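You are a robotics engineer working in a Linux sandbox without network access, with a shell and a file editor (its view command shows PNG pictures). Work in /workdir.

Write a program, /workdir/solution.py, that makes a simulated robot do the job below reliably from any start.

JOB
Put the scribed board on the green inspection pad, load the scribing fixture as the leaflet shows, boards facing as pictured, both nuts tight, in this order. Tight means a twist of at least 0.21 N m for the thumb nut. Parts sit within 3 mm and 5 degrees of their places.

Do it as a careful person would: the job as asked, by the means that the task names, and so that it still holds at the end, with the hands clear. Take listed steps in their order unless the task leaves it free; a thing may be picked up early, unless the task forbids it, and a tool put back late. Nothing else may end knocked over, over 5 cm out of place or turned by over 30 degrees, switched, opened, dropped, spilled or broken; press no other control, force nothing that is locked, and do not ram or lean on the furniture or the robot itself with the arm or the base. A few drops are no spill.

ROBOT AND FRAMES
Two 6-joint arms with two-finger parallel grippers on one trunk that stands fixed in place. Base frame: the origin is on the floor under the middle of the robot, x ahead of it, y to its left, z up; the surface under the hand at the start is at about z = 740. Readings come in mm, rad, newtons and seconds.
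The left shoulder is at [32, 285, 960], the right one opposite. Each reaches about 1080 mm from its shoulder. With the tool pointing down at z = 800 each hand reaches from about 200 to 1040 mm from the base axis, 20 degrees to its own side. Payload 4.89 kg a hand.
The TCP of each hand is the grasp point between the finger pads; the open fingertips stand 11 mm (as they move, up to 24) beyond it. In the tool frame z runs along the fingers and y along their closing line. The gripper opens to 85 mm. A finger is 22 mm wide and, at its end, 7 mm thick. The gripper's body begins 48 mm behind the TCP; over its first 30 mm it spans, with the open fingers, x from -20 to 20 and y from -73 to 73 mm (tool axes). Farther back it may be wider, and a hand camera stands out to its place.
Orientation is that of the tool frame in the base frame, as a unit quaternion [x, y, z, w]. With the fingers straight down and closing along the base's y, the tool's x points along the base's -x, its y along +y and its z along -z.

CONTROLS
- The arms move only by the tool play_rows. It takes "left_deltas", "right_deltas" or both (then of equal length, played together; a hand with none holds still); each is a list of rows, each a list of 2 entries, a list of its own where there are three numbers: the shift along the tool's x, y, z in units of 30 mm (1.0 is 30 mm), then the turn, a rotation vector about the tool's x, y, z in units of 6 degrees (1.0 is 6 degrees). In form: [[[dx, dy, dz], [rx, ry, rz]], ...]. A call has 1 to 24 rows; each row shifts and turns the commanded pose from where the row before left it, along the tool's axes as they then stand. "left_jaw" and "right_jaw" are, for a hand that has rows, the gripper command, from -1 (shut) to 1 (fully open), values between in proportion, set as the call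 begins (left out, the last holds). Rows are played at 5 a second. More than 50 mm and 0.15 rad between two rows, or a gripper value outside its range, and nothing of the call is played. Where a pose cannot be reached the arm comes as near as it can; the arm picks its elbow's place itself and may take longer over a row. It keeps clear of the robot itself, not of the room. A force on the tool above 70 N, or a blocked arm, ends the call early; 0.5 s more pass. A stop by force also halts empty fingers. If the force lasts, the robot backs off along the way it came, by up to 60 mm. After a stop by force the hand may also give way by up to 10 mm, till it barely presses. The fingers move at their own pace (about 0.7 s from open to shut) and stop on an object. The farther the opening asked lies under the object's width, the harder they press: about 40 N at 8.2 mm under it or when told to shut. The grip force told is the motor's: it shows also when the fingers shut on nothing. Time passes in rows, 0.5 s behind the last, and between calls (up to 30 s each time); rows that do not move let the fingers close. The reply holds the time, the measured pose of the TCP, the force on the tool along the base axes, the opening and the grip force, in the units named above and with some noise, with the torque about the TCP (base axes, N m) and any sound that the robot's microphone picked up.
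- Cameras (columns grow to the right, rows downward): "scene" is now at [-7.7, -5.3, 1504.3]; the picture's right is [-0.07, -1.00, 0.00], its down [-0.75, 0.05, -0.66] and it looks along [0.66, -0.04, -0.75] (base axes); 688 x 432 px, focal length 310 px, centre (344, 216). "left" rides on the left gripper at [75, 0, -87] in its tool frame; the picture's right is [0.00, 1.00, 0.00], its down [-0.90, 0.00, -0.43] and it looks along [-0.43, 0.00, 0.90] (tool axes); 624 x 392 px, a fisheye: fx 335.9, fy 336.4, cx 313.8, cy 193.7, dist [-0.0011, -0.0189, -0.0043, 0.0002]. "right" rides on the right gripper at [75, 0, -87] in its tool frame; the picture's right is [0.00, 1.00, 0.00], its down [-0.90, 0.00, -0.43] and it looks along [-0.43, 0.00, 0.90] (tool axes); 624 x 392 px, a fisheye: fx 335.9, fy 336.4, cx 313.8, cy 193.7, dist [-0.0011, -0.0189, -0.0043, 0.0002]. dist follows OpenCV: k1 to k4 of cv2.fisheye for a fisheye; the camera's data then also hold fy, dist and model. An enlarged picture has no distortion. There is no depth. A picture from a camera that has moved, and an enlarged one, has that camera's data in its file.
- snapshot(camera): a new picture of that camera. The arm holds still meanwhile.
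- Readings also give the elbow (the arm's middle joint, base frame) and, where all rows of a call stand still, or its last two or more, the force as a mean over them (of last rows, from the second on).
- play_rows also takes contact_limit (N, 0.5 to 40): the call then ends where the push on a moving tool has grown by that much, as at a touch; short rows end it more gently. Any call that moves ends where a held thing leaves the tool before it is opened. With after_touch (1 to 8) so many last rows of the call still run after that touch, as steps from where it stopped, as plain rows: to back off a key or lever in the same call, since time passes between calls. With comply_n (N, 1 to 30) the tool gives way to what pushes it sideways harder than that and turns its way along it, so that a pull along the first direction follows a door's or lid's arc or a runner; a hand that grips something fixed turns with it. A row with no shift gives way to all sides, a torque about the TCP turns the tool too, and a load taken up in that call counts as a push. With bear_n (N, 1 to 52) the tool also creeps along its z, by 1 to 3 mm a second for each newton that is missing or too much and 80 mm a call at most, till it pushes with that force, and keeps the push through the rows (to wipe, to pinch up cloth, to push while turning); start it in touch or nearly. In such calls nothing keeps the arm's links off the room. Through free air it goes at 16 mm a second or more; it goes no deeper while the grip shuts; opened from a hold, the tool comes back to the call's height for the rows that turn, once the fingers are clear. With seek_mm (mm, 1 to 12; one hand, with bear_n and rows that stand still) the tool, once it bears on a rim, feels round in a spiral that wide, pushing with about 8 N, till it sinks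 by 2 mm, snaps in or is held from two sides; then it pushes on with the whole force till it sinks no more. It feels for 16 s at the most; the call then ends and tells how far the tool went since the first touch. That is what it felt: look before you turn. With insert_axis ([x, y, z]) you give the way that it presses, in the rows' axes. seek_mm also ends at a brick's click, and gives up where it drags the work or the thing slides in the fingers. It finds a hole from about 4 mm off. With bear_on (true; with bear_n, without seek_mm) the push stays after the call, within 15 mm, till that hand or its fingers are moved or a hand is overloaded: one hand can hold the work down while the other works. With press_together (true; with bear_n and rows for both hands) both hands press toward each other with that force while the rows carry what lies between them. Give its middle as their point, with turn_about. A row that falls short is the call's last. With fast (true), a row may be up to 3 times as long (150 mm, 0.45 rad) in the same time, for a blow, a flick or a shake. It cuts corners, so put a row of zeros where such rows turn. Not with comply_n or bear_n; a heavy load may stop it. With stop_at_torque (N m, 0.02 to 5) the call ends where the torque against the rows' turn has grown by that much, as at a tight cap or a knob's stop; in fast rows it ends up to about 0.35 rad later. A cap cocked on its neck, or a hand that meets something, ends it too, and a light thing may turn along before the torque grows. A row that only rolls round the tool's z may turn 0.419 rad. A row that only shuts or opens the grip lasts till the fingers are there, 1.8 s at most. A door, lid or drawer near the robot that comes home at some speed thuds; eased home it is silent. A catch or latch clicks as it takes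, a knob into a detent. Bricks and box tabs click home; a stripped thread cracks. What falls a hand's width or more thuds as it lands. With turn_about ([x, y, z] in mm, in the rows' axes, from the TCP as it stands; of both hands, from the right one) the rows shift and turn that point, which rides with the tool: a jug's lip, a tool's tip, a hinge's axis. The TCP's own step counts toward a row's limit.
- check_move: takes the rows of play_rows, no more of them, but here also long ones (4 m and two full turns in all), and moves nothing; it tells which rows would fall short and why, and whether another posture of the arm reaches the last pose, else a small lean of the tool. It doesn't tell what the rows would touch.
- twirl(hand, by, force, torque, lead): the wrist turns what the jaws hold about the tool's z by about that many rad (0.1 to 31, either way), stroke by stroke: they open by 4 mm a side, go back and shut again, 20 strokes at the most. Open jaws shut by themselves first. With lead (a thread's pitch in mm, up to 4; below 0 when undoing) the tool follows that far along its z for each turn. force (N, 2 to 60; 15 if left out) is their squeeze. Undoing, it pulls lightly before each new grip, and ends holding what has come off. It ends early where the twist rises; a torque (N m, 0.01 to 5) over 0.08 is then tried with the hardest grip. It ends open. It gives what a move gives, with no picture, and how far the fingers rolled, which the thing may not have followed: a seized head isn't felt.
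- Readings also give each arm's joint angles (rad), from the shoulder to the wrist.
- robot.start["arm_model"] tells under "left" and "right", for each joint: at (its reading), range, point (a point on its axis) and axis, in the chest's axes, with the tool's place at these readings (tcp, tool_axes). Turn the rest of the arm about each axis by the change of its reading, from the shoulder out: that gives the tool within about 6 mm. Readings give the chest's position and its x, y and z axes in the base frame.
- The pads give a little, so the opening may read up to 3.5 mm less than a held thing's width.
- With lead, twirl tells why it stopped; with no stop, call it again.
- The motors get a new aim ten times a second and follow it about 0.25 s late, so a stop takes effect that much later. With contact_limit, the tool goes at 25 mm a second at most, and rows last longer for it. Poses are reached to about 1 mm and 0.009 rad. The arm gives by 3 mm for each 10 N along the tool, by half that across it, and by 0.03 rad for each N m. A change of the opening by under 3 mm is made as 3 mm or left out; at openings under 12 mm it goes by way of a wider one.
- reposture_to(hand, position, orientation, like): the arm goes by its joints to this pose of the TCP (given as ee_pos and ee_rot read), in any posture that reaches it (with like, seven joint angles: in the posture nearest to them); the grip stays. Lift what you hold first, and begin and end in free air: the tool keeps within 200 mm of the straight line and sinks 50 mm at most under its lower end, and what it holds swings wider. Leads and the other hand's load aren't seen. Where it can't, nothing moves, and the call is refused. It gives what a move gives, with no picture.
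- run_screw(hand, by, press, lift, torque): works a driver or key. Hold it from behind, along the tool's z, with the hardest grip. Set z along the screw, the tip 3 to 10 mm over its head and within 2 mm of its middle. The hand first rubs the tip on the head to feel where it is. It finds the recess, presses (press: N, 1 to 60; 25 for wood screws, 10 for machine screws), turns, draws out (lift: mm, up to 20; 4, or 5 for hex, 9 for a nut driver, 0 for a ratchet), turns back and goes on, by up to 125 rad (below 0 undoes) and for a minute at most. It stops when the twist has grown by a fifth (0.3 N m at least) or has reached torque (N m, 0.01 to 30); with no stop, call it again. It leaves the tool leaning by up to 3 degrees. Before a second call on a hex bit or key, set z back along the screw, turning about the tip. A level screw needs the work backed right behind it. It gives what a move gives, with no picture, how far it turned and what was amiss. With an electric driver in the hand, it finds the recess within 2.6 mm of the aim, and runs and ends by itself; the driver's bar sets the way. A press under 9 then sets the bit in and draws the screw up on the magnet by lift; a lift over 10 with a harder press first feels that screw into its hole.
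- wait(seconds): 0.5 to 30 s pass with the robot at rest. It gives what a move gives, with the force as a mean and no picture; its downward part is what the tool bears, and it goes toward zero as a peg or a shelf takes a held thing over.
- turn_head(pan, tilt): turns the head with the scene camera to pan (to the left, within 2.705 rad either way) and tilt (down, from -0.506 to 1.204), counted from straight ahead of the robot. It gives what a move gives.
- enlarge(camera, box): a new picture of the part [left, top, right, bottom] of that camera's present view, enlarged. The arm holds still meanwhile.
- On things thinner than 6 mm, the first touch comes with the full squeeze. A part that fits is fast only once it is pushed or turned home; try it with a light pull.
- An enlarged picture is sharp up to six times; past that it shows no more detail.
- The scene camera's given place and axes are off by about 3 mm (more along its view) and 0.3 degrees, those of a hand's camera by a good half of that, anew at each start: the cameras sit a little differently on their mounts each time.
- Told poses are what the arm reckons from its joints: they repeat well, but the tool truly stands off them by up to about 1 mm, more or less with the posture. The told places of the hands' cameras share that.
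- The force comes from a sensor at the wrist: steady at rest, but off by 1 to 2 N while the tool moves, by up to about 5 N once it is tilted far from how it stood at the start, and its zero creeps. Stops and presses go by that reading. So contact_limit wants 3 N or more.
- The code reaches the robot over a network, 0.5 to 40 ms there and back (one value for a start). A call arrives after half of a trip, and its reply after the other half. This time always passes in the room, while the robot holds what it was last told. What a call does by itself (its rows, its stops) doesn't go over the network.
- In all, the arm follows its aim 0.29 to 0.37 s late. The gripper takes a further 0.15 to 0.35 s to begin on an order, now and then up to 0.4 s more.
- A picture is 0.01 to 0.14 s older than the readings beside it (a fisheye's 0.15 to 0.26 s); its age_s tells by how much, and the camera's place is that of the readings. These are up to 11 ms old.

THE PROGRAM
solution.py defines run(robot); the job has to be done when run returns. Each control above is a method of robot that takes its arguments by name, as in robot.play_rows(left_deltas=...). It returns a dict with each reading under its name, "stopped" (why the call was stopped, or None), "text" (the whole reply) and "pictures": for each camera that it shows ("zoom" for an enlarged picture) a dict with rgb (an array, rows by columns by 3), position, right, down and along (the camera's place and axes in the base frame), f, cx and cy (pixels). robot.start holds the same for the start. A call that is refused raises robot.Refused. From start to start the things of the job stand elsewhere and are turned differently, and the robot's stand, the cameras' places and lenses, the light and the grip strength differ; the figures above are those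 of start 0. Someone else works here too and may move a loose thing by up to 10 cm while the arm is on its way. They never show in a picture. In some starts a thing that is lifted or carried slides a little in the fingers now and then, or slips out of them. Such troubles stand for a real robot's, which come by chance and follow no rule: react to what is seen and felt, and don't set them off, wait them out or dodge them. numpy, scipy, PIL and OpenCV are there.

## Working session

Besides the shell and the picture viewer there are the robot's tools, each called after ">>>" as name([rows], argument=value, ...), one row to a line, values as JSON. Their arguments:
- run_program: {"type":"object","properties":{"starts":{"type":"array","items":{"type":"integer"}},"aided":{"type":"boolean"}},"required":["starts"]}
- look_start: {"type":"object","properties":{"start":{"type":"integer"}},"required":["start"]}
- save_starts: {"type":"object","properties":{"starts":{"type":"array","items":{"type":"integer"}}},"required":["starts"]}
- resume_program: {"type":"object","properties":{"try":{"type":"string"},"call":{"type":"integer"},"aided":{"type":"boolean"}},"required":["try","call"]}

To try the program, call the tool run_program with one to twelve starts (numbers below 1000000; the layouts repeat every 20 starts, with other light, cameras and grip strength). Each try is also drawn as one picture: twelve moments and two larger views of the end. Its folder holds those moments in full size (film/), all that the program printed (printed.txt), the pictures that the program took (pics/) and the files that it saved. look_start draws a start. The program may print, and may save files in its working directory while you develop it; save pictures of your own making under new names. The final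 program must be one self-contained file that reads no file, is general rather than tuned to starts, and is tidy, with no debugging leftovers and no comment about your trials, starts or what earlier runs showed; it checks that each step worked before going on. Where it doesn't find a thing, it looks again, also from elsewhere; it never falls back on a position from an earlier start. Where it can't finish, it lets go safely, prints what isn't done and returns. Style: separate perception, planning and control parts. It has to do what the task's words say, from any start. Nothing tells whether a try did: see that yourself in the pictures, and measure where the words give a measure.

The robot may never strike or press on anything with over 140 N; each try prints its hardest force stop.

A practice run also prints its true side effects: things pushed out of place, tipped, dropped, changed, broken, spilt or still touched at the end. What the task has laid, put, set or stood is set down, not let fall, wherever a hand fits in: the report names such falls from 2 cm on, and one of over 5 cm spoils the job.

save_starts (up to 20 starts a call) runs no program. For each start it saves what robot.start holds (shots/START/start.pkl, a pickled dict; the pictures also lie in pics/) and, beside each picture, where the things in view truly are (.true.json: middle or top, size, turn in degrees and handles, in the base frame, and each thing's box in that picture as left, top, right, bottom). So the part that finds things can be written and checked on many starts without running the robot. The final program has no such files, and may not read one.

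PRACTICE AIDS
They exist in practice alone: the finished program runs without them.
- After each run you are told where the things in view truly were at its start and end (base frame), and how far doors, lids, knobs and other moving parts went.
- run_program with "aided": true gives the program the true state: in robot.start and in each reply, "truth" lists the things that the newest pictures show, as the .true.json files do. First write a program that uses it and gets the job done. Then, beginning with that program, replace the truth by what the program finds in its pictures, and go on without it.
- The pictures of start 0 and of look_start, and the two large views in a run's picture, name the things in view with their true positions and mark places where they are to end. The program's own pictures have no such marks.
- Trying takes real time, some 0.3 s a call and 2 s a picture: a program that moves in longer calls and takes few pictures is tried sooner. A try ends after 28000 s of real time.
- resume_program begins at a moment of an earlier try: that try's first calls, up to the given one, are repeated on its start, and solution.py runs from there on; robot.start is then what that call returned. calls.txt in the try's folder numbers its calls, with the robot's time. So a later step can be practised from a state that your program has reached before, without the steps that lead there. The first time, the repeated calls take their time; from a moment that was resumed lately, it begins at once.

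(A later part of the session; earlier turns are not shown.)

View /workdir/out/m1.png

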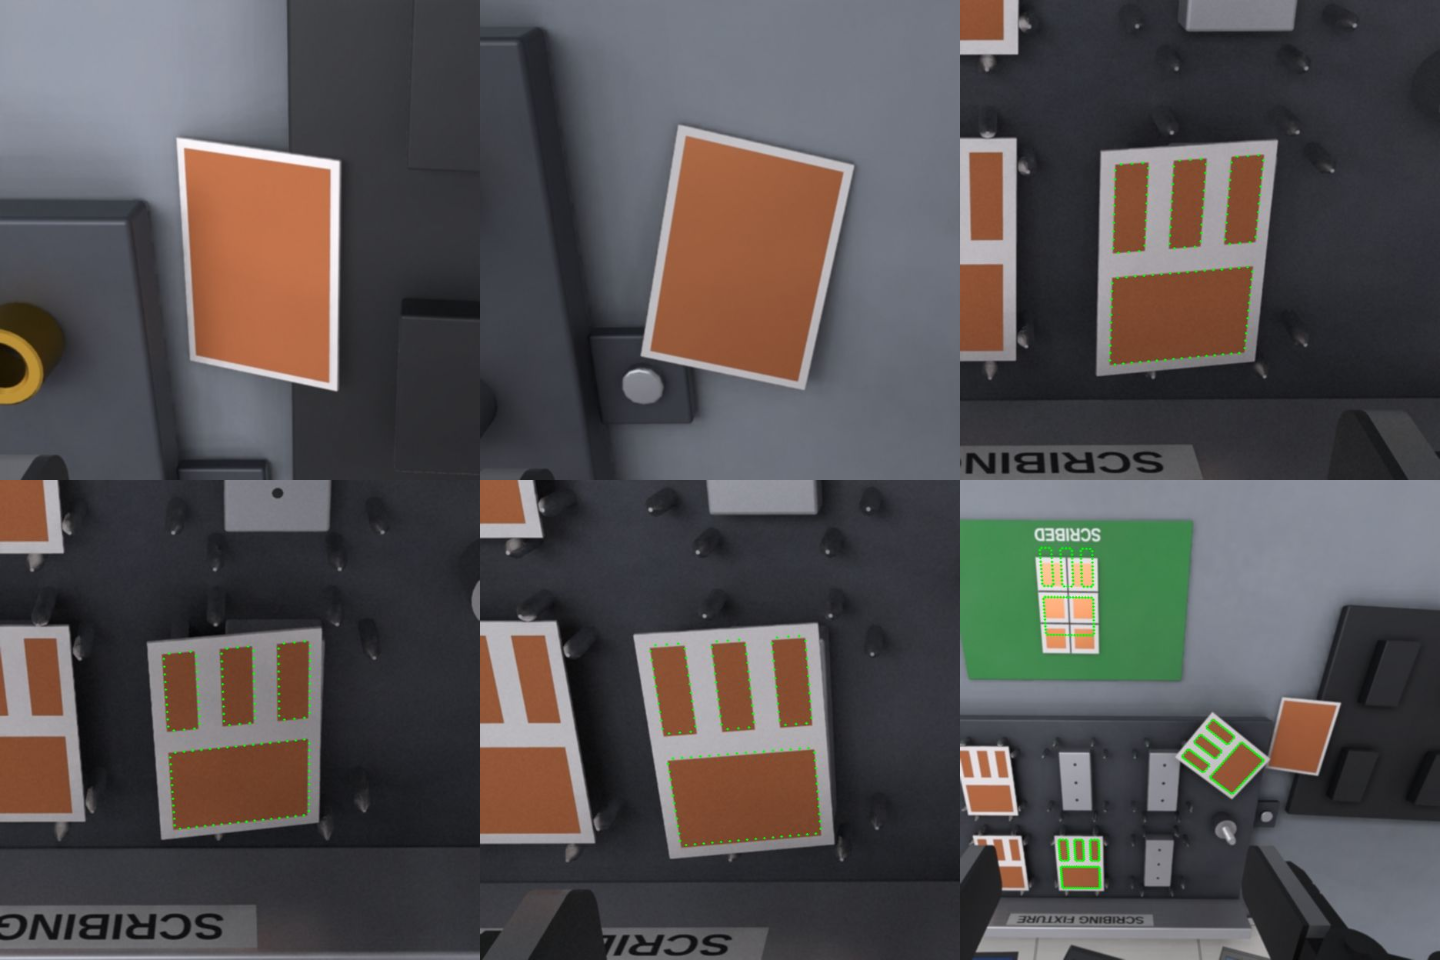

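```bash
cd /workdir && F='checkpoint\|recognise nut\|recognise holder\|recognise mask\|MISS'; sed -n '/#367 /,/#575 /p' runs/049_start4/log.txt | grep -v "$F" | cut -c1-230 | grep -v "press\|open 3[78]" | head -50; grep -h REACH runs/049_*/log.txt | cut -c1-250
```

```text
#367 524s DROPPED [734.91 -8.16 804.38|0.2 0.0 8.0]
#367 524s PRINT Trying again: forced drop of copper board
#374 536s measure board None rel None [0.0, 0.0] tool None open 52.8
#380 541s recognise board [735.  -8.] 120.0 ['[801.84 -19.66 765.59|0.2 0.1 0.2] 1.00', '[729.94 -84.12 765.04|-0.0 0.1 -0.0] 1.00', '[802.09 -83.97 765.00|0.2 -0.2 0.2] 1.00', '[740.88 11.35 768.59|-2.0 -7.3 17.4] 1.00'] cpu 0.45
#386 545s recognise board [741.  11.] 18 ['[741.19 11.18 767.51|-2.4 -7.9 17.4] 0.69'] cpu 3.66
#390 553s recognise board [757. 319.] 120.0 ['[828.20 319.83 760.18|0.1 0.3 2.1] 1.00', '[756.52 319.69 760.13|-0.0 -0.3 -176.9] 1.00'] cpu 0.35
#390 553s grasp copper board [756.52 319.69 760.13|0.0 0.0 -176.9] -> [756.52 319.69 774.28|0.0 0.0 3.1] dz 14.15 [38.0, 50.0, 0.0] ov -0.0 cpu 0.1
#394 558s measure board [756.80 319.73 759.25|-0.0 0.2 -176.9] rel [-0.28 -0.02 -0.88|-0.0 0.2 -0.0] [1.0] tool [-0.16 0.57 -35.35|0.1 0.6 -179.7] open 50.0
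#397 562s feel False [0.3  0.67 0.2 ] [ 0.1 -0.5  0.2]
#410 581s feel True [ 0.1  -0.62 12.07] [-1.7  0.3  2.7]
#428 614s feel True [ 0.27  0.08 12.76] [ 1.5 -1.   4.1]
#446 646s feel True [ 0.56 -0.68 11.89] [-1.2  0.6  4.8]
#457 671s PRINT Trying again: the copper board does not go into its place
#463 683s feel True [ 0.04 -0.34 19.56] [ 0.2 -0.5  0.3]
#468 690s measure board None rel None [0.0, 0.13] tool None open 48.8
#474 696s recognise board [605. 160.] 120.0 ['[606.15 160.19 740.05|-0.3 0.2 179.9] 1.00'] cpu 0.3
#474 696s grasp copper board [606.15 160.19 741.60|0.0 0.0 179.9] -> [606.55 160.19 765.38|-0.0 25.0 179.9] dz 23.78 [38.0, 50.0, 1.0] ov -0.0 cpu 0.52
#479 707s measure board [605.53 160.03 741.37|0.1 -0.0 179.9] rel [0.62 0.16 -0.23|0.1 -0.0 -0.0] [1.0] tool [16.96 0.73 -33.28|0.4 -25.1 0.0] open 50.0
#482 711s feel False [-0.43 -0.43 -0.25] [-0.9 -1.  -1.2]
#483 713s feel True [-0.23 -0.33  2.65] [-0.4 -1.2 -0.2]
#493 728s feel True [-0.07  0.2   4.26] [1.3 0.6 1.8]
#496 730s REACH ['left hand out of reach, approached as far as the arm can: row 3 (row 3: joint 3 at its end (1 is at the shoulder); short by 3.0 mm and 0.035 rad)']
#496 730s PRINT Trying again: the left hand did not arrive: out of reach
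#500 739s feel True [-0.04 -0.39 11.96] [1.2 1.2 2.2]
#505 746s measure board None rel None [0.0, 0.0] tool None open 49.2
#511 752s recognise board [605. 160.] 120.0 ['[605.76 159.81 740.26|0.2 -0.6 -0.3] 1.00'] cpu 0.37
#511 752s grasp copper board [605.76 159.81 741.60|0.0 0.0 -0.3] -> [605.36 159.81 765.38|0.0 25.0 -0.3] dz 23.78 [38.0, 50.0, 1.0] ov -0.0 cpu 0.55
#515 758s measure board [605.84 159.55 741.62|0.0 -0.2 -0.3] rel [0.09 -0.26 0.02|0.0 -0.2 0.0] [1.0] tool [16.15 -0.45 -33.17|0.1 -25.2 -0.3] open 50.0
#517 761s feel False [ 0.05  0.55 -0.39] [1.5 1.  1.2]
#518 763s feel True [0.05 0.45 2.31] [1.4 1.1 1.8]
#527 775s feel True [-0.19  0.19  4.48] [1.1 0.8 2. ]
#530 778s REACH ['left hand out of reach, approached as far as the arm can: row 3 (row 3: joint 3 at its end (1 is at the shoulder); short by 3.0 mm and 0.035 rad)']
#530 778s PRINT Trying again: the left hand did not arrive: out of reach
#535 788s feel True [-0.73  0.12 11.85] [1.6 1.2 2.5]
#540 795s measure board None rel None [0.0, 0.12] tool None open 49.2
#546 801s recognise board [605. 160.] 120.0 ['[604.25 160.66 741.32|0.4 0.0 0.1] 1.00'] cpu 0.37
#546 801s grasp copper board [604.25 160.66 741.32|0.0 0.0 0.1] -> [604.25 159.21 762.83|0.0 25.0 90.1] dz 21.51 [54.0, 66.0, 1.0] ov 0.08 cpu 0.7
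#550 809s measure board [604.35 160.83 741.14|0.2 0.0 0.1] rel [0.11 0.17 -0.18|0.2 0.0 0.0] [1.0] tool [16.42 -0.52 -31.24|25.6 -0.2 -90.1] open 66.4
#552 812s feel False [-0.16  0.02  0.75] [-0.2 -0.7  0. ]
#553 814s feel True [0.14 0.02 1.75] [-0.5 -0.5  0.7]
#557 819s measure board [604.38 159.89 756.31|0.1 0.1 0.1] rel [0.49 -0.24 0.28|0.1 -0.1 0.0] [1.0] tool [9.92 -0.63 -19.19|25.4 0.0 -90.0] open 54.0
#559 822s measure board [728.59 -19.48 781.12|0.2 0.1 0.1] rel [-0.10 0.03 0.10|0.0 -0.0 -0.0] [1.0] tool [9.91 -0.53 -19.08|25.4 0.0 -90.1] open 54.0
#561 826s feel True [-0.24  0.1   3.39] [ 0.  -0.8  0.8]
#563 827s measure board [728.94 -19.73 767.57|9.8 0.0 0.1] rel [-0.14 -0.05 -0.15|9.7 -0.1 0.0] [0.75, 1.0] tool [9.93 -0.39 -19.24|35.1 -0.1 -90.1] open 54.0
#568 836s measure board [728.96 -20.45 768.04|14.7 -0.4 0.5] rel [-0.52 -0.62 2.32|14.7 -0.3 0.6] [0.56, 1.0] tool [-1.05 -0.24 -57.56|14.8 -0.3 0.6] open 65.6
#568 836s PRINT Trying again: the copper board does not rest in its place
#574 842s measure board [729.03 -20.40 768.09|14.7 -0.4 0.5] rel [-0.45 -0.57 2.36|14.7 -0.3 0.5] [0.55, 1.0] tool [-0.76 -1.19 -57.42|14.8 -0.4 0.6] open 76.4
#580 847s recognise board [729. -20.] 120.0 ['[730.22 -84.82 763.91|-0.5 -0.4 0.1] 1.00', '[802.68 -20.08 763.99|0.1 -0.4 0.2] 1.00', '[802.56 -84.68 763.76|-0.4 -0.5 0.3] 1.00', '[729.40 -20.76 766.80|14.2 -0.5 0.4] 1.00', '[741.
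#586 856s recognise board [729. -21.] 18 ['[729.21 -20.53 768.41|14.7 -0.3 0.5] 0.87'] cpu 3.94
#586 856s grasp copper board [729.21 -20.53 768.41|14.7 -0.3 0.5] -> [729.16 -24.76 784.52|14.7 -0.3 0.5] dz 16.11 [38.0, 50.0, 1.0] ov -0.0 cpu 0.53
#496 730s REACH ['left hand out of reach, approached as far as the arm can: row 3 (row 3: joint 3 at its end (1 is at the shoulder); short by 3.0 mm and 0.035 rad)']
#530 778s REACH ['left hand out of reach, approached as far as the arm can: row 3 (row 3: joint 3 at its end (1 is at the shoulder); short by 3.0 mm and 0.035 rad)']
```

```bash
cd /workdir && ls && wc -l src/*.py && cat build.sh hook.sh resume.sh && ls hooks && cat hooks/skip.py
```

```text
__pycache__
build.sh
dev
final_1.py
hook.sh
hooks
old
out
pics
resume.sh
runs
shots
solution.py
src
src_bak_1
src_bak_2
src_bak_3
src_bak_4
start0
  149 src/10_geometry.py
  705 src/20_perception.py
  443 src/30_planning.py
  152 src/40_control.py
  539 src/50_task.py
 1988 total
#!/bin/bash
cd /workdir; cat src/*.py > solution.py; [ "$1" = final ] || cat dev/dbg.py >> solution.py; python3 -m py_compile solution.py && wc -l solution.py; date
#!/bin/bash
# hook.sh hookfile "settings"
cd /workdir; ./build.sh; echo "$2" >> solution.py; cat $1 >> solution.py
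#!/bin/bash
# resume.sh try call [hookfile]
cd /workdir; ./build.sh
python3 - "$@" <<'PY'
import sys,zlib,base64
b=base64.b64encode(zlib.compress(open('runs/%s/state%03d.pkl'%(sys.argv[1],int(sys.argv[2])),'rb').read())).decode()
with open('solution.py','a') as f:
    f.write('_BLOB = "%s"\n'%b)
    if len(sys.argv)>3: f.write(open(sys.argv[3]).read())
PY
backoff.py
droppin.py
drops.py
drops_boards.py
h.py
none.py
one.py
pinch.py
probe.py
rec.py
skip.py
slid.py
slideexp.py
verbose.py
def _HOOK(job):
    job.left.felt, job.right.felt = [], []
    fetch = Worker.fetch
    def skipping(self, kind, goal, *a, **k):
        if not any(o is kind and distance(f, goal) < 8 for o, f in self.bench.placed): fetch(self, kind, goal, *a, **k)
    Worker.fetch = skipping
    job.steps = job.steps[:1]
```

```bash
cd /workdir && cat src/50_task.py
```

```text
# =============================================================================
# The job
# =============================================================================

ATTEMPTS = 10
# Twists in N m: where running a nut down ends, what its last firm turn aims at, and the least that will do.
RUN_TWIST, FIRM_TWIST, TIGHT_TWIST = 0.3, 0.34, 0.25
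# The last firm turn takes the fingers over two of the knurl's flats, should they slip.
FIRM_TURN = 1.3


class Bench:
    """What is known of the work place: the fixture, and where the other things were last seen."""

    def __init__(self, robot, hands):
        self.robot, self.hands = robot, hands
        self.camera = Camera(robot, "scene")
        self.fixture = None
        self.seen = {kind.name: [] for kind in KINDS}
        self.placed = []
        self.stands = []

    def park(self, but=None):
        for hand in self.hands:
            parked = hand_pose(PARKING[hand.side])
            if hand is not but and not np.allclose(hand.aim, parked):
                hand.move(route(hand.aim, parked, hand.arm, self.fixture))

    def survey(self, kinds):
        """Look over the whole table with the head's camera, the hands out of the way."""
        self.park()
        self.robot.turn_head(pan=0.0, tilt=0.85)
        self.camera.lens = self.robot.snapshot(camera="scene")["pictures"]["scene"]
        half = np.ptp(FIELD_X) / 2, np.ptp(FIELD_Y) / 6
        centres = [np.array([np.mean(FIELD_X), np.mean(FIELD_Y) + side * 2 * half[1], TABLE_Z]) for side in (0, -1, 1)]
        views = [self.camera.view(camera_pose(self.camera.lens), centre + corners(half[0], half[1] + 70))
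                 for centre in centres]

        def matches(pattern, height, apart):
            found = [(item, view) for view, centre in zip(views, centres)
                     for item in match(view, pattern, centre + (0, 0, height), np.add(half, 10), apart)]
            return sorted(found, key=lambda pair: -pair[0].score)

        if self.fixture is None:
            found = matches(FIXTURE_PATTERN, NEST_HEIGHT, 100)
            if not found:
                raise Trouble("the fixture is not in sight")
            self.fixture = found[0][0].pose
        for kind in kinds:
            poses = []
            for item, view in matches(kind.pattern, kind.heights[0], 1.4 * min(kind.size[:2])):
                if (on_bench(view, item.pose, self.fixture) and not self.is_fitting(kind, item.pose) and
                        all(distance(item.pose, other) > min(kind.size[:2]) for other in poses)):
                    poses.append(item.pose)
            self.seen[kind.name] = poses[:len(NESTS) + 2] if kind in (BOARD, NUT) else poses[:1]

    def is_fitting(self, kind, frame):
        """Whether what was seen from afar is a part already in its place, or a bush taken for a nut."""
        known = [part for other, part in self.placed if other is kind]
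        if kind is NUT:
            known += [self.fixture @ pose((*bush, 0)) for bush in BUSHES]
        return any(distance(frame, part) < 22 for part in known)

    def note(self, kind, fits, place, half):
        """Replace what was known of a kind round a place by these fits; returns those of loose things."""
        loose = []
        for fit in fits:
            if (fit.support > DOUBTFUL and
                    not any(other is kind and is_same(kind, fit.pose, part) for other, part in self.placed) and
                    not any(is_same(kind, fit.pose, other.pose) for other in loose)):
                loose.append(fit)
        found = [fit.pose for fit in loose if fit.support >= kind.support]
        self.seen[kind.name] = found + [frame for frame in self.seen[kind.name]
                                        if np.abs(middle_of(kind, frame) - place)[:2].max() > 0.75 * half and
                                        all(distance(frame, other) > 30 for other in found)]
        self.stands += [frame for frame in found if kind is BOARD and on_stand(frame, self.fixture) and
                        all(distance(frame, stand) > 45 for stand in self.stands)]
        return loose

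    def update(self, views, kind, place, half):
        """Correct the poses of things seen earlier near a place, if these views show them clearly."""
        for index, frame in enumerate(self.seen[kind.name]):
            if distance(frame, pose(place)) < max(kind.size) + 130:
                clear = [fit.pose for fit in recognise(views, kind, frame[:3, 3], half, self.fixture)
                         if fit.support >= CLEAR]
                self.seen[kind.name][index] = min(clear or [frame], key=lambda part: distance(part, frame))

    def forget(self, kind, frame):
        self.seen[kind.name] = [other for other in self.seen[kind.name] if distance(other, frame) > 8]

    def book(self, kind, goal, part):
        """Record that a part rests at a goal, or with None that there is none."""
        self.placed = [(other, frame) for other, frame in self.placed
                       if other is not kind or distance(frame, goal) > 8]
        if part is not None:
            self.forget(kind, part)
            self.placed.append((kind, part))

    def relief(self, but=None, felt=()):
        things = self.placed + [(kind, frame) for kind in KINDS for frame in self.seen[kind.name] if frame is not but]
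        return Relief(np.vstack([apply(self.fixture, fixture_points())] + [part_points(*thing) for thing in things] +
                                [stand_points(board) for board in self.stands] + list(felt)))


class Worker:
    """One hand's skills. Its fixture is the fixture's pose as this hand reckons it.

    For the present step, tried holds the grasps so far and felt the places where the fingers were stopped.
    """

    def __init__(self, hand, bench):
        self.hand, self.bench = hand, bench
        self.fixture = None
        self.tried, self.felt = [], []

    def travel(self, target):
        """Go to a pose, the other hand out of the way; a load is carried slowly."""
        hand, bench = self.hand, self.bench
        bench.park(but=hand)
        if hand.load is None:
            hand.move(route(hand.aim, target, hand.arm, bench.fixture))
        else:
            hand.move(carrying_route(hand.aim, target, hand.load, bench.relief(), hand.arm, bench.fixture), 20.0)

    def calibrate(self):
        """Measure the fixture and the camera's mounting from the nests' dots and one touch."""
        hand, fixture, views = self.hand, self.bench.fixture, []
        hand.jaws(85)
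        for position, yaw in (((-10, 0, 150), 0.0), ((-10, 0, 130), 1.3), ((-10, 0, 130), -1.3),
                              ((-10, -80, 110), 0.0), ((-10, 80, 110), 0.0), ((-10, 0, 90), 0.0)):
            self.travel(fixture @ hand_pose(position, yaw))
            views.append(hand.view(apply(fixture, corners(75, 100))))
        found = [locate_fixture(view, fixture) for view in views]
        if any(frame is None for frame in found):
            raise Trouble("the fixture is not where it seemed to be")
        sightings = [(view, *find_dots(view, frame)) for view, frame in zip(views, found)]
        if min(len(indices) for _, indices, _ in sightings) < 5:
            raise Trouble("the nests do not show clearly")
        mount, fixture, _ = calibrate(sightings, found[0])
        bare = np.bincount(sightings[-1][1] // 3, minlength=len(NESTS))
        hand.jaws(14)
        spot = fixture @ hand_pose((*NESTS[len(NESTS) - 1 - bare[::-1].argmax()], tip_reach(14)))
        self.travel(raised(spot, 10))
        touched = hand.feel(raised(spot, -6), step=1.0)
        hand.rest()
        height = hand.pose[2, 3] - tip_reach(hand.opening)
        hand.move([raised(hand.aim, 30)])
        mount, fixture, miss = calibrate(sightings, raised(fixture, height - fixture[2, 3]))
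        if not touched or miss > 0.2:
            raise Trouble("the fixture could not be measured")
        hand.camera.mount = mount
        self.fixture = self.bench.fixture = fixture

    # ---- Finding

    def stereo(self, place, half, height, offsets):
        """Views of a place from several sides."""
        hand, views = self.hand, []
        if hand.opening < 80:
            hand.jaws(85)
        tools = look_poses(place, hand.arm, self.fixture, height, offsets)
        for tool in sorted(tools, key=lambda tool: distance(tool, hand.pose)):
            self.travel(tool)
            views.append(hand.view(place + corners(half, half)))
        return views

    def look(self, kind, place, half=120.0):
        """Look round a place for loose things of a kind, and at what lies next to them.

        Yields their poses, the nearest first; what is unclear or lies askew gets a closer look.
        Boards count from the fixture, so that none has to be carried over another.
        """
        bench, place = self.bench, np.append(place[:2], TABLE_Z + 20)
        views = self.stereo(place, half + 0.5 * max(kind.size[:2]) + 40 * (kind is PIN),
                            LOOK_Z + 40 * (kind is MASK), PAIR)
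        for other in (HOLDER, MASK, NUT):
            if other is not kind:
                bench.update(views, other, place, 110 if other is HOLDER else 30)
        if kind is PIN:
            fits = bench.note(PIN, standing_pins(views, bench.seen[PIN.name], bench.seen[HOLDER.name]), place, 0)
            yield from [fit.pose for fit in fits if fit.support >= PIN.support]
        fits = bench.note(kind, scan(views, kind, place, half, self.fixture), place, half)
        near = self.fixture if kind is BOARD else pose(place)
        for fit in sorted(fits, key=lambda fit: (fit.support < kind.support,
                                                 distance(fit.pose, near) - 300 * min(fit.support, SURE))):
            if kind is PIN or kind not in (MASK, PAD) and (fit.support < kind.support or tilt_of(fit.pose) > ASKEW):
                fit = self.look_closer(kind, fit.pose)
            if fit and fit.support >= kind.support:
                yield fit.pose

    def look_closer(self, kind, rough):
        middle = middle_of(kind, rough)
        fits = scan(self.stereo(middle, 48, CLOSE_Z, TRIANGLE), kind, middle, 18, self.fixture, [rough])
        return max(self.bench.note(kind, fits, middle, 18), default=None,
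                   key=lambda fit: fit.support - 0.01 * np.linalg.norm(middle_of(kind, fit.pose) - middle))

    def places_to_look(self, kind):
        clues = (PIN, HOLDER) if kind is PIN else (kind,)
        start = self.hand.pose[:3, 3]
        for survey in (False, True):
            if survey:
                self.bench.survey(clues[-1:])
            self.bench.seen[BOARD.name].sort(key=lambda board: distance(board, self.fixture))
            yield from [frame[:3, 3] for clue in clues for frame in self.bench.seen[clue.name]]
        yield from search_places(self.hand.arm, start, self.fixture)

    def find(self, kind):
        arm = self.hand.arm
        for place in self.places_to_look(kind):
            if min(arm.spare_reach(tool) for tool in look_poses(place, arm, self.fixture)) > 10:
                for part in self.look(kind, place):
                    return part
        raise Impasse(f"no {kind.name} can be found")

    def inspect(self, kind, expected, guided=False):
        return measure(self.hand.view(box_points(kind, expected)), kind, expected, guided)

    def stand_over(self, goal):
        """Bring the open hand to where its camera has a place in close view."""
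        hand = self.hand
        if distance(hand.pose, goal) > 25 or hand.pose[2, 3] - goal[2, 3] > 75 or lean_of(hand.pose) > 0.1:
            self.travel(hand_pose(goal[:3, 3] + (0, 0, 60)))

    def confirm(self, kind, goal):
        """Look whether a part rests at its goal, and book the finding."""
        if self.hand.opening < 2 * min(kind.size[:2]) + 8 and kind is not MASK:
            self.hand.jaws(85)
        self.stand_over(goal)
        part = self.inspect(kind, goal, guided=True)
        seated = part is not None and is_seated(kind, part, goal)
        self.bench.book(kind, goal, part if seated else None)
        if part is not None and not seated:
            self.bench.forget(kind, part)
            self.bench.seen[kind.name].insert(0, part)
        return seated

    # ---- Picking and placing

    def pick(self, kind, seen, goal):
        hand, bench = self.hand, self.bench
        relief = bench.relief(but=seen, felt=self.felt)
        part = resting(kind, seen, relief)
        grasp = plan_grasp(kind, part, goal, relief, hand.arm, self.fixture, self.tried)
        if grasp is None:
            raise Trouble(f"the {kind.name} lies so that it cannot be gripped")
        self.tried.append(grasp.pose)
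        way_in, hover = approach(kind, part, grasp)
        hand.jaws(grasp.opening)
        self.travel(shifted(grasp.pose, -hover * way_in))
        closer = self.inspect(kind, part)
        if closer is None or distance(closer, part) > 5:
            raise Trouble(f"the {kind.name} is no longer where it was")
        closer = resting(kind, closer, relief)
        target = closer @ inverse(part) @ grasp.pose
        hand.settle(shifted(target, -hover * way_in))
        hand.feel(shifted(target, -4 * grasp.touch * way_in), step=3.0)
        if grasp.touch:
            hand.feel(shifted(target, 4 * way_in), limit=3.0, step=1.0)
        if hand.pose[2, 3] - target[2, 3] > 5:
            self.felt.append(apply(hand.pose, fingertip_points(grasp.opening)))
            raise Trouble(f"the fingers do not get down to the {kind.name}")
        hand.jaws(grasp.width - (5 if kind in (BOARD, SCRIBED) else 12))
        if not hand.grips(grasp.width):
            raise Trouble(f"the {kind.name} is not between the fingers")
        hand.load = as_held(kind, inverse(hand.pose) @ closer, grasp.width)
        bench.forget(kind, seen)
        hand.move([raised(hand.aim, 18)], 4.5)

    def take(self, kind, goal):
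        """Get a part into the hand the way its goal needs it, putting it down in between if need be."""
        hand = self.hand
        for _ in range(4):
            self.pick(kind, self.find(kind), goal)
            if can_place(hand.load, plan_placing(hand.load, goal, hand.arm, self.fixture),
                         self.bench.relief(), hand.arm):
                return self.check_load()
            self.set_aside()
        raise Trouble(f"the {kind.name} cannot be gripped the right way")

    def check_load(self):
        """Measure anew how the load sits in the fingers, where it may have slid; returns its pose in the room."""
        hand, kind = self.hand, self.hand.load.kind
        if hand.holds_load():
            expected = hand.pose @ hand.load.pose
            view = hand.view(box_points(kind, expected))
            for slide in (0.0, 5.0):
                part = measure(view, kind, raised(expected, -slide), guided=True)
                if part is not None:
                    hand.load = hand.load._replace(pose=inverse(hand.pose) @ part)
                    return part
        raise Trouble(f"the {kind.name} is not held as it should be")

    def lower(self, goal, slack):
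        """Bring the load down to its goal; returns whether it got there, but for some slack in height."""
        hand = self.hand
        lead_in = LEAD_IN[hand.load.kind.name]
        above = raised(plan_placing(hand.load, goal, hand.arm, self.fixture), lead_in + 8)
        if distance(hand.pose, above) > 10 or np.linalg.norm(turn_between(hand.pose, above)) > 0.2:
            self.travel(above)
        else:
            hand.move([above], 5.0)
        self.check_load()
        target = plan_placing(hand.load, goal, hand.arm, self.fixture)
        if not can_place(hand.load, target, self.bench.relief(), hand.arm):
            raise Trouble(f"the {hand.load.kind.name} has to be gripped anew")
        hand.settle(raised(target, lead_in))
        hand.feel(raised(target, -1.5), limit=5.0, step=1.0)
        hand.rest()
        height = self.check_load()[2, 3] - goal[2, 3]
        for options in ({"comply_n": 2}, {"comply_n": 2}, {"seek_mm": 4}):
            if min(height, hand.pose[2, 3] - target[2, 3]) < slack or lean_of(target) > 0.2:
                break
            hand.press(6, **options)
            height = self.check_load()[2, 3] - goal[2, 3]
        return height < slack + 0.5

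    def place(self, goal, slack):
        if not any(self.lower(goal, slack) for _ in range(3)):
            raise Trouble(f"the {self.hand.load.kind.name} does not go into its place")

    def let_go(self):
        """Open and draw back, noting where the load was last."""
        hand = self.hand
        if hand.load:
            part = hand.pose @ hand.load.pose
            if not hand.holds_load():
                part = pose((*part[:2, 3], TABLE_Z))
            self.bench.seen[hand.load.kind.name].insert(0, righted(part) if hand.load.kind is PIN else part)
        hand.jaws(min(max(hand.opening, hand.load.width if hand.load else 0) + 11, 85))
        hand.load = None
        hand.follow([raised(hand.aim, 30)], 8.0)
        hand.aim = hand.pose

    def set_aside(self):
        """Put the load down on a bare stretch of the table."""
        hand = self.hand
        target = plan_setting_down(hand.load, hand.pose, self.bench.relief(), hand.arm, self.fixture)
        self.travel(raised(target, 22))
        hand.settle(raised(target, 15))
        hand.feel(raised(target, -12), step=1.5)
        self.let_go()

    def recover(self):
        """Get the hand empty and clear after a mishap."""
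        hand = self.hand
        hand.rest()
        hand.aim = hand.pose
        if hand.holds_load():
            self.set_aside()
        else:
            self.let_go()

    def persist(self, action, is_done=lambda: False):
        """Try a step till it works."""
        self.tried, self.felt = [], []
        for attempt in range(ATTEMPTS):
            try:
                if attempt:
                    self.recover()
                return (attempt and is_done()) or action()
            except Trouble as trouble:
                print(f"Trying again: {trouble}")
                last = trouble
        raise Impasse(last)

    def fetch(self, kind, goal, slack=1.5):
        def once():
            self.take(kind, goal)
            self.place(goal, slack)
            self.let_go()
            if not self.confirm(kind, goal):
                raise Trouble(f"the {kind.name} does not rest in its place")
        self.persist(once, lambda: self.confirm(kind, goal))

    # ---- Nuts

    def nut_height(self, seat):
        """How high a nut on a stud stands over its seat, or None if the stud has none."""
        hand = self.hand
        if hand.opening < 2 * NUT_RADIUS + 10:
            hand.jaws(2 * NUT_RADIUS + 13)
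        self.stand_over(seat)
        view = hand.view(box_points(NUT, raised(seat, 6), 12))
        found = [measure(view, NUT, raised(seat, height), guided=True) for height in (0, 5, 10)]
        heights = [nut[2, 3] - seat[2, 3] for nut in found if nut is not None and distance(nut, seat) < 3]
        return np.median(heights) if heights else None

    def straddle_nut(self, seat, yaw=None):
        """Centre the open fingers on the nut of a stud; returns how high it stands over its seat."""
        hand, height = self.hand, self.nut_height(seat)
        if height is None:
            self.bench.seen[NUT.name].insert(0, seat)
            raise Trouble("the thumb nut is not on its stud")
        tips = raised(seat, height - NUT_HEIGHT + 3.5)[:3, 3]
        target = hand_pose(tips + (0, 0, tip_reach(2 * NUT_RADIUS)), hand_yaw(hand.pose) if yaw is None else yaw)
        hand.settle(raised(target, max(hand.pose[2, 3] - target[2, 3], 0)))
        hand.feel(target, step=3.0)
        return height

    def spin_nut(self, angle, twist=RUN_TWIST):
        return self.hand.twirl(by=angle, force=15, torque=twist, lead=np.copysign(THREAD_PITCH, angle))

    def is_tight(self, seat):
        """Give the nut on a stud a firm turn and measure the twist; one that binds above its seat is backed off."""
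        self.straddle_nut(seat, FIRM_TURN / 2)
        if self.hand.wring(FIRM_TURN, FIRM_TWIST) < TIGHT_TWIST:
            return False
        self.let_go()
        if self.confirm(NUT, seat):
            return True
        self.straddle_nut(seat)
        self.spin_nut(-2 * np.pi, 2 * RUN_TWIST)
        return False

    def tighten(self, seat):
        """Run the nut on a stud down till it is tight on its seat."""
        for _ in range(ATTEMPTS):
            nearly_down = self.straddle_nut(seat) < THREAD_PITCH
            if (self.spin_nut(15) or nearly_down) and self.is_tight(seat):
                return
        raise Trouble("the thumb nut does not come tight")

    def fit_nut(self, seat):
        def once():
            if self.nut_height(seat) is None:
                start = raised(seat, STUD_TOP - MASK_SEAT - 6.5)
                self.take(NUT, start)
                self.place(start, 4.0)
                self.hand.load = None
                self.spin_nut(9)
            self.tighten(seat)
        self.persist(once)


class Job:
    """The steps of the job: boards with the left hand, all else with the right."""

    def __init__(self, robot):
        hands = Hand(robot, "left"), Hand(robot, "right")
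        self.bench = Bench(robot, hands)
        self.left, self.right = (Worker(hand, self.bench) for hand in hands)
        self.loaded = []
        self.steps = [("measuring the fixture", self.prepare),
                      ("clearing loose nuts away", self.clear_nuts),
                      ("the scribed board on the pad", self.unload),
                      ("six boards in the nests", self.load_boards),
                      ("two pins in the bushes", self.insert_pins),
                      ("the mask on the pins", self.lay_mask),
                      ("both nuts tight", self.fit_nuts),
                      ("a last look at the scribed board", self.unload)]

    def prepare(self):
        self.left.persist(lambda: self.bench.survey((BOARD, SCRIBED, MASK, NUT, HOLDER, PAD)))
        for worker in (self.left, self.right):
            worker.persist(worker.calibrate)

    def clear_nuts(self):
        worker = self.right
        pad = worker.persist(lambda: worker.find(PAD))

        def clear_one():
            for nut in worker.look(NUT, apply(worker.fixture, (-20, 0, -NEST_HEIGHT)), 170):
                if in_the_way(nut, worker.fixture, pad):
                    worker.pick(NUT, nut, nut)
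                    worker.set_aside()
                    return True
            return False

        for _ in range(ATTEMPTS):
            if not worker.persist(clear_one):
                return
        raise Impasse("a thumb nut stays in the way")

    def unload(self):
        worker = self.left
        for _ in range(3):
            goal = raised(worker.persist(lambda: worker.find(PAD)), BOARD_THICKNESS)
            if worker.persist(lambda: worker.confirm(SCRIBED, goal)):
                return
            worker.fetch(SCRIBED, goal, slack=7.0)
        raise Impasse("the scribed board does not stay on the pad")

    def worker_for(self, kind):
        return self.left if kind is BOARD else self.right

    def load(self, kind, seats):
        """Bring parts to their seats in the fixture, then check all that has been loaded so far."""
        missing, checker = [(kind, pose(seat)) for seat in seats], self.worker_for(kind)
        self.loaded += missing
        for _ in range(3):
            for part, seat in missing:
                worker = self.worker_for(part)
                worker.fetch(part, worker.fixture @ seat)
            missing = [(part, seat) for part, seat in self.loaded[::-1]
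                       if not checker.persist(lambda: checker.confirm(part, checker.fixture @ seat))]
            if not missing:
                return
        raise Impasse(f"a {missing[0][0].name} does not stay in its place")

    def load_boards(self):
        self.load(BOARD, [(*nest, BOARD_THICKNESS) for nest in sorted(NESTS, key=lambda nest: nest[1])])

    def insert_pins(self):
        self.load(PIN, [(*bush, BASE_TOP + PIN_LENGTH) for bush in BUSHES])

    def lay_mask(self):
        self.right.fetch(MASK, self.right.fixture @ pose((0, 0, MASK_SEAT)))

    def fit_nuts(self):
        """Fit both nuts, and go over the first again once the second has drawn the mask down."""
        worker = self.right
        seats = [worker.fixture @ pose((*stud, MASK_SEAT + NUT_HEIGHT)) for stud in STUDS]
        for seat in seats:
            worker.fit_nut(seat)
        if not worker.persist(lambda: worker.is_tight(seats[0])):
            worker.fit_nut(seats[0])

    def run(self):
        while self.steps:
            self.steps[0][1]()
            self.steps.pop(0)

    def stand_clear(self):
        for worker in (self.left, self.right):
            if worker.hand.load:
                worker.recover()
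        self.bench.park()


def run(robot):
    job = Job(robot)
    try:
        job.run()
    except (Impasse, Trouble, robot.Refused) as reason:
        print(f"Stopped: {reason}. Not done: {'; '.join(name for name, _ in job.steps)}.")
    try:
        job.stand_clear()
    except (Trouble, robot.Refused) as reason:
        print(f"The hands are not parked: {reason}")
```

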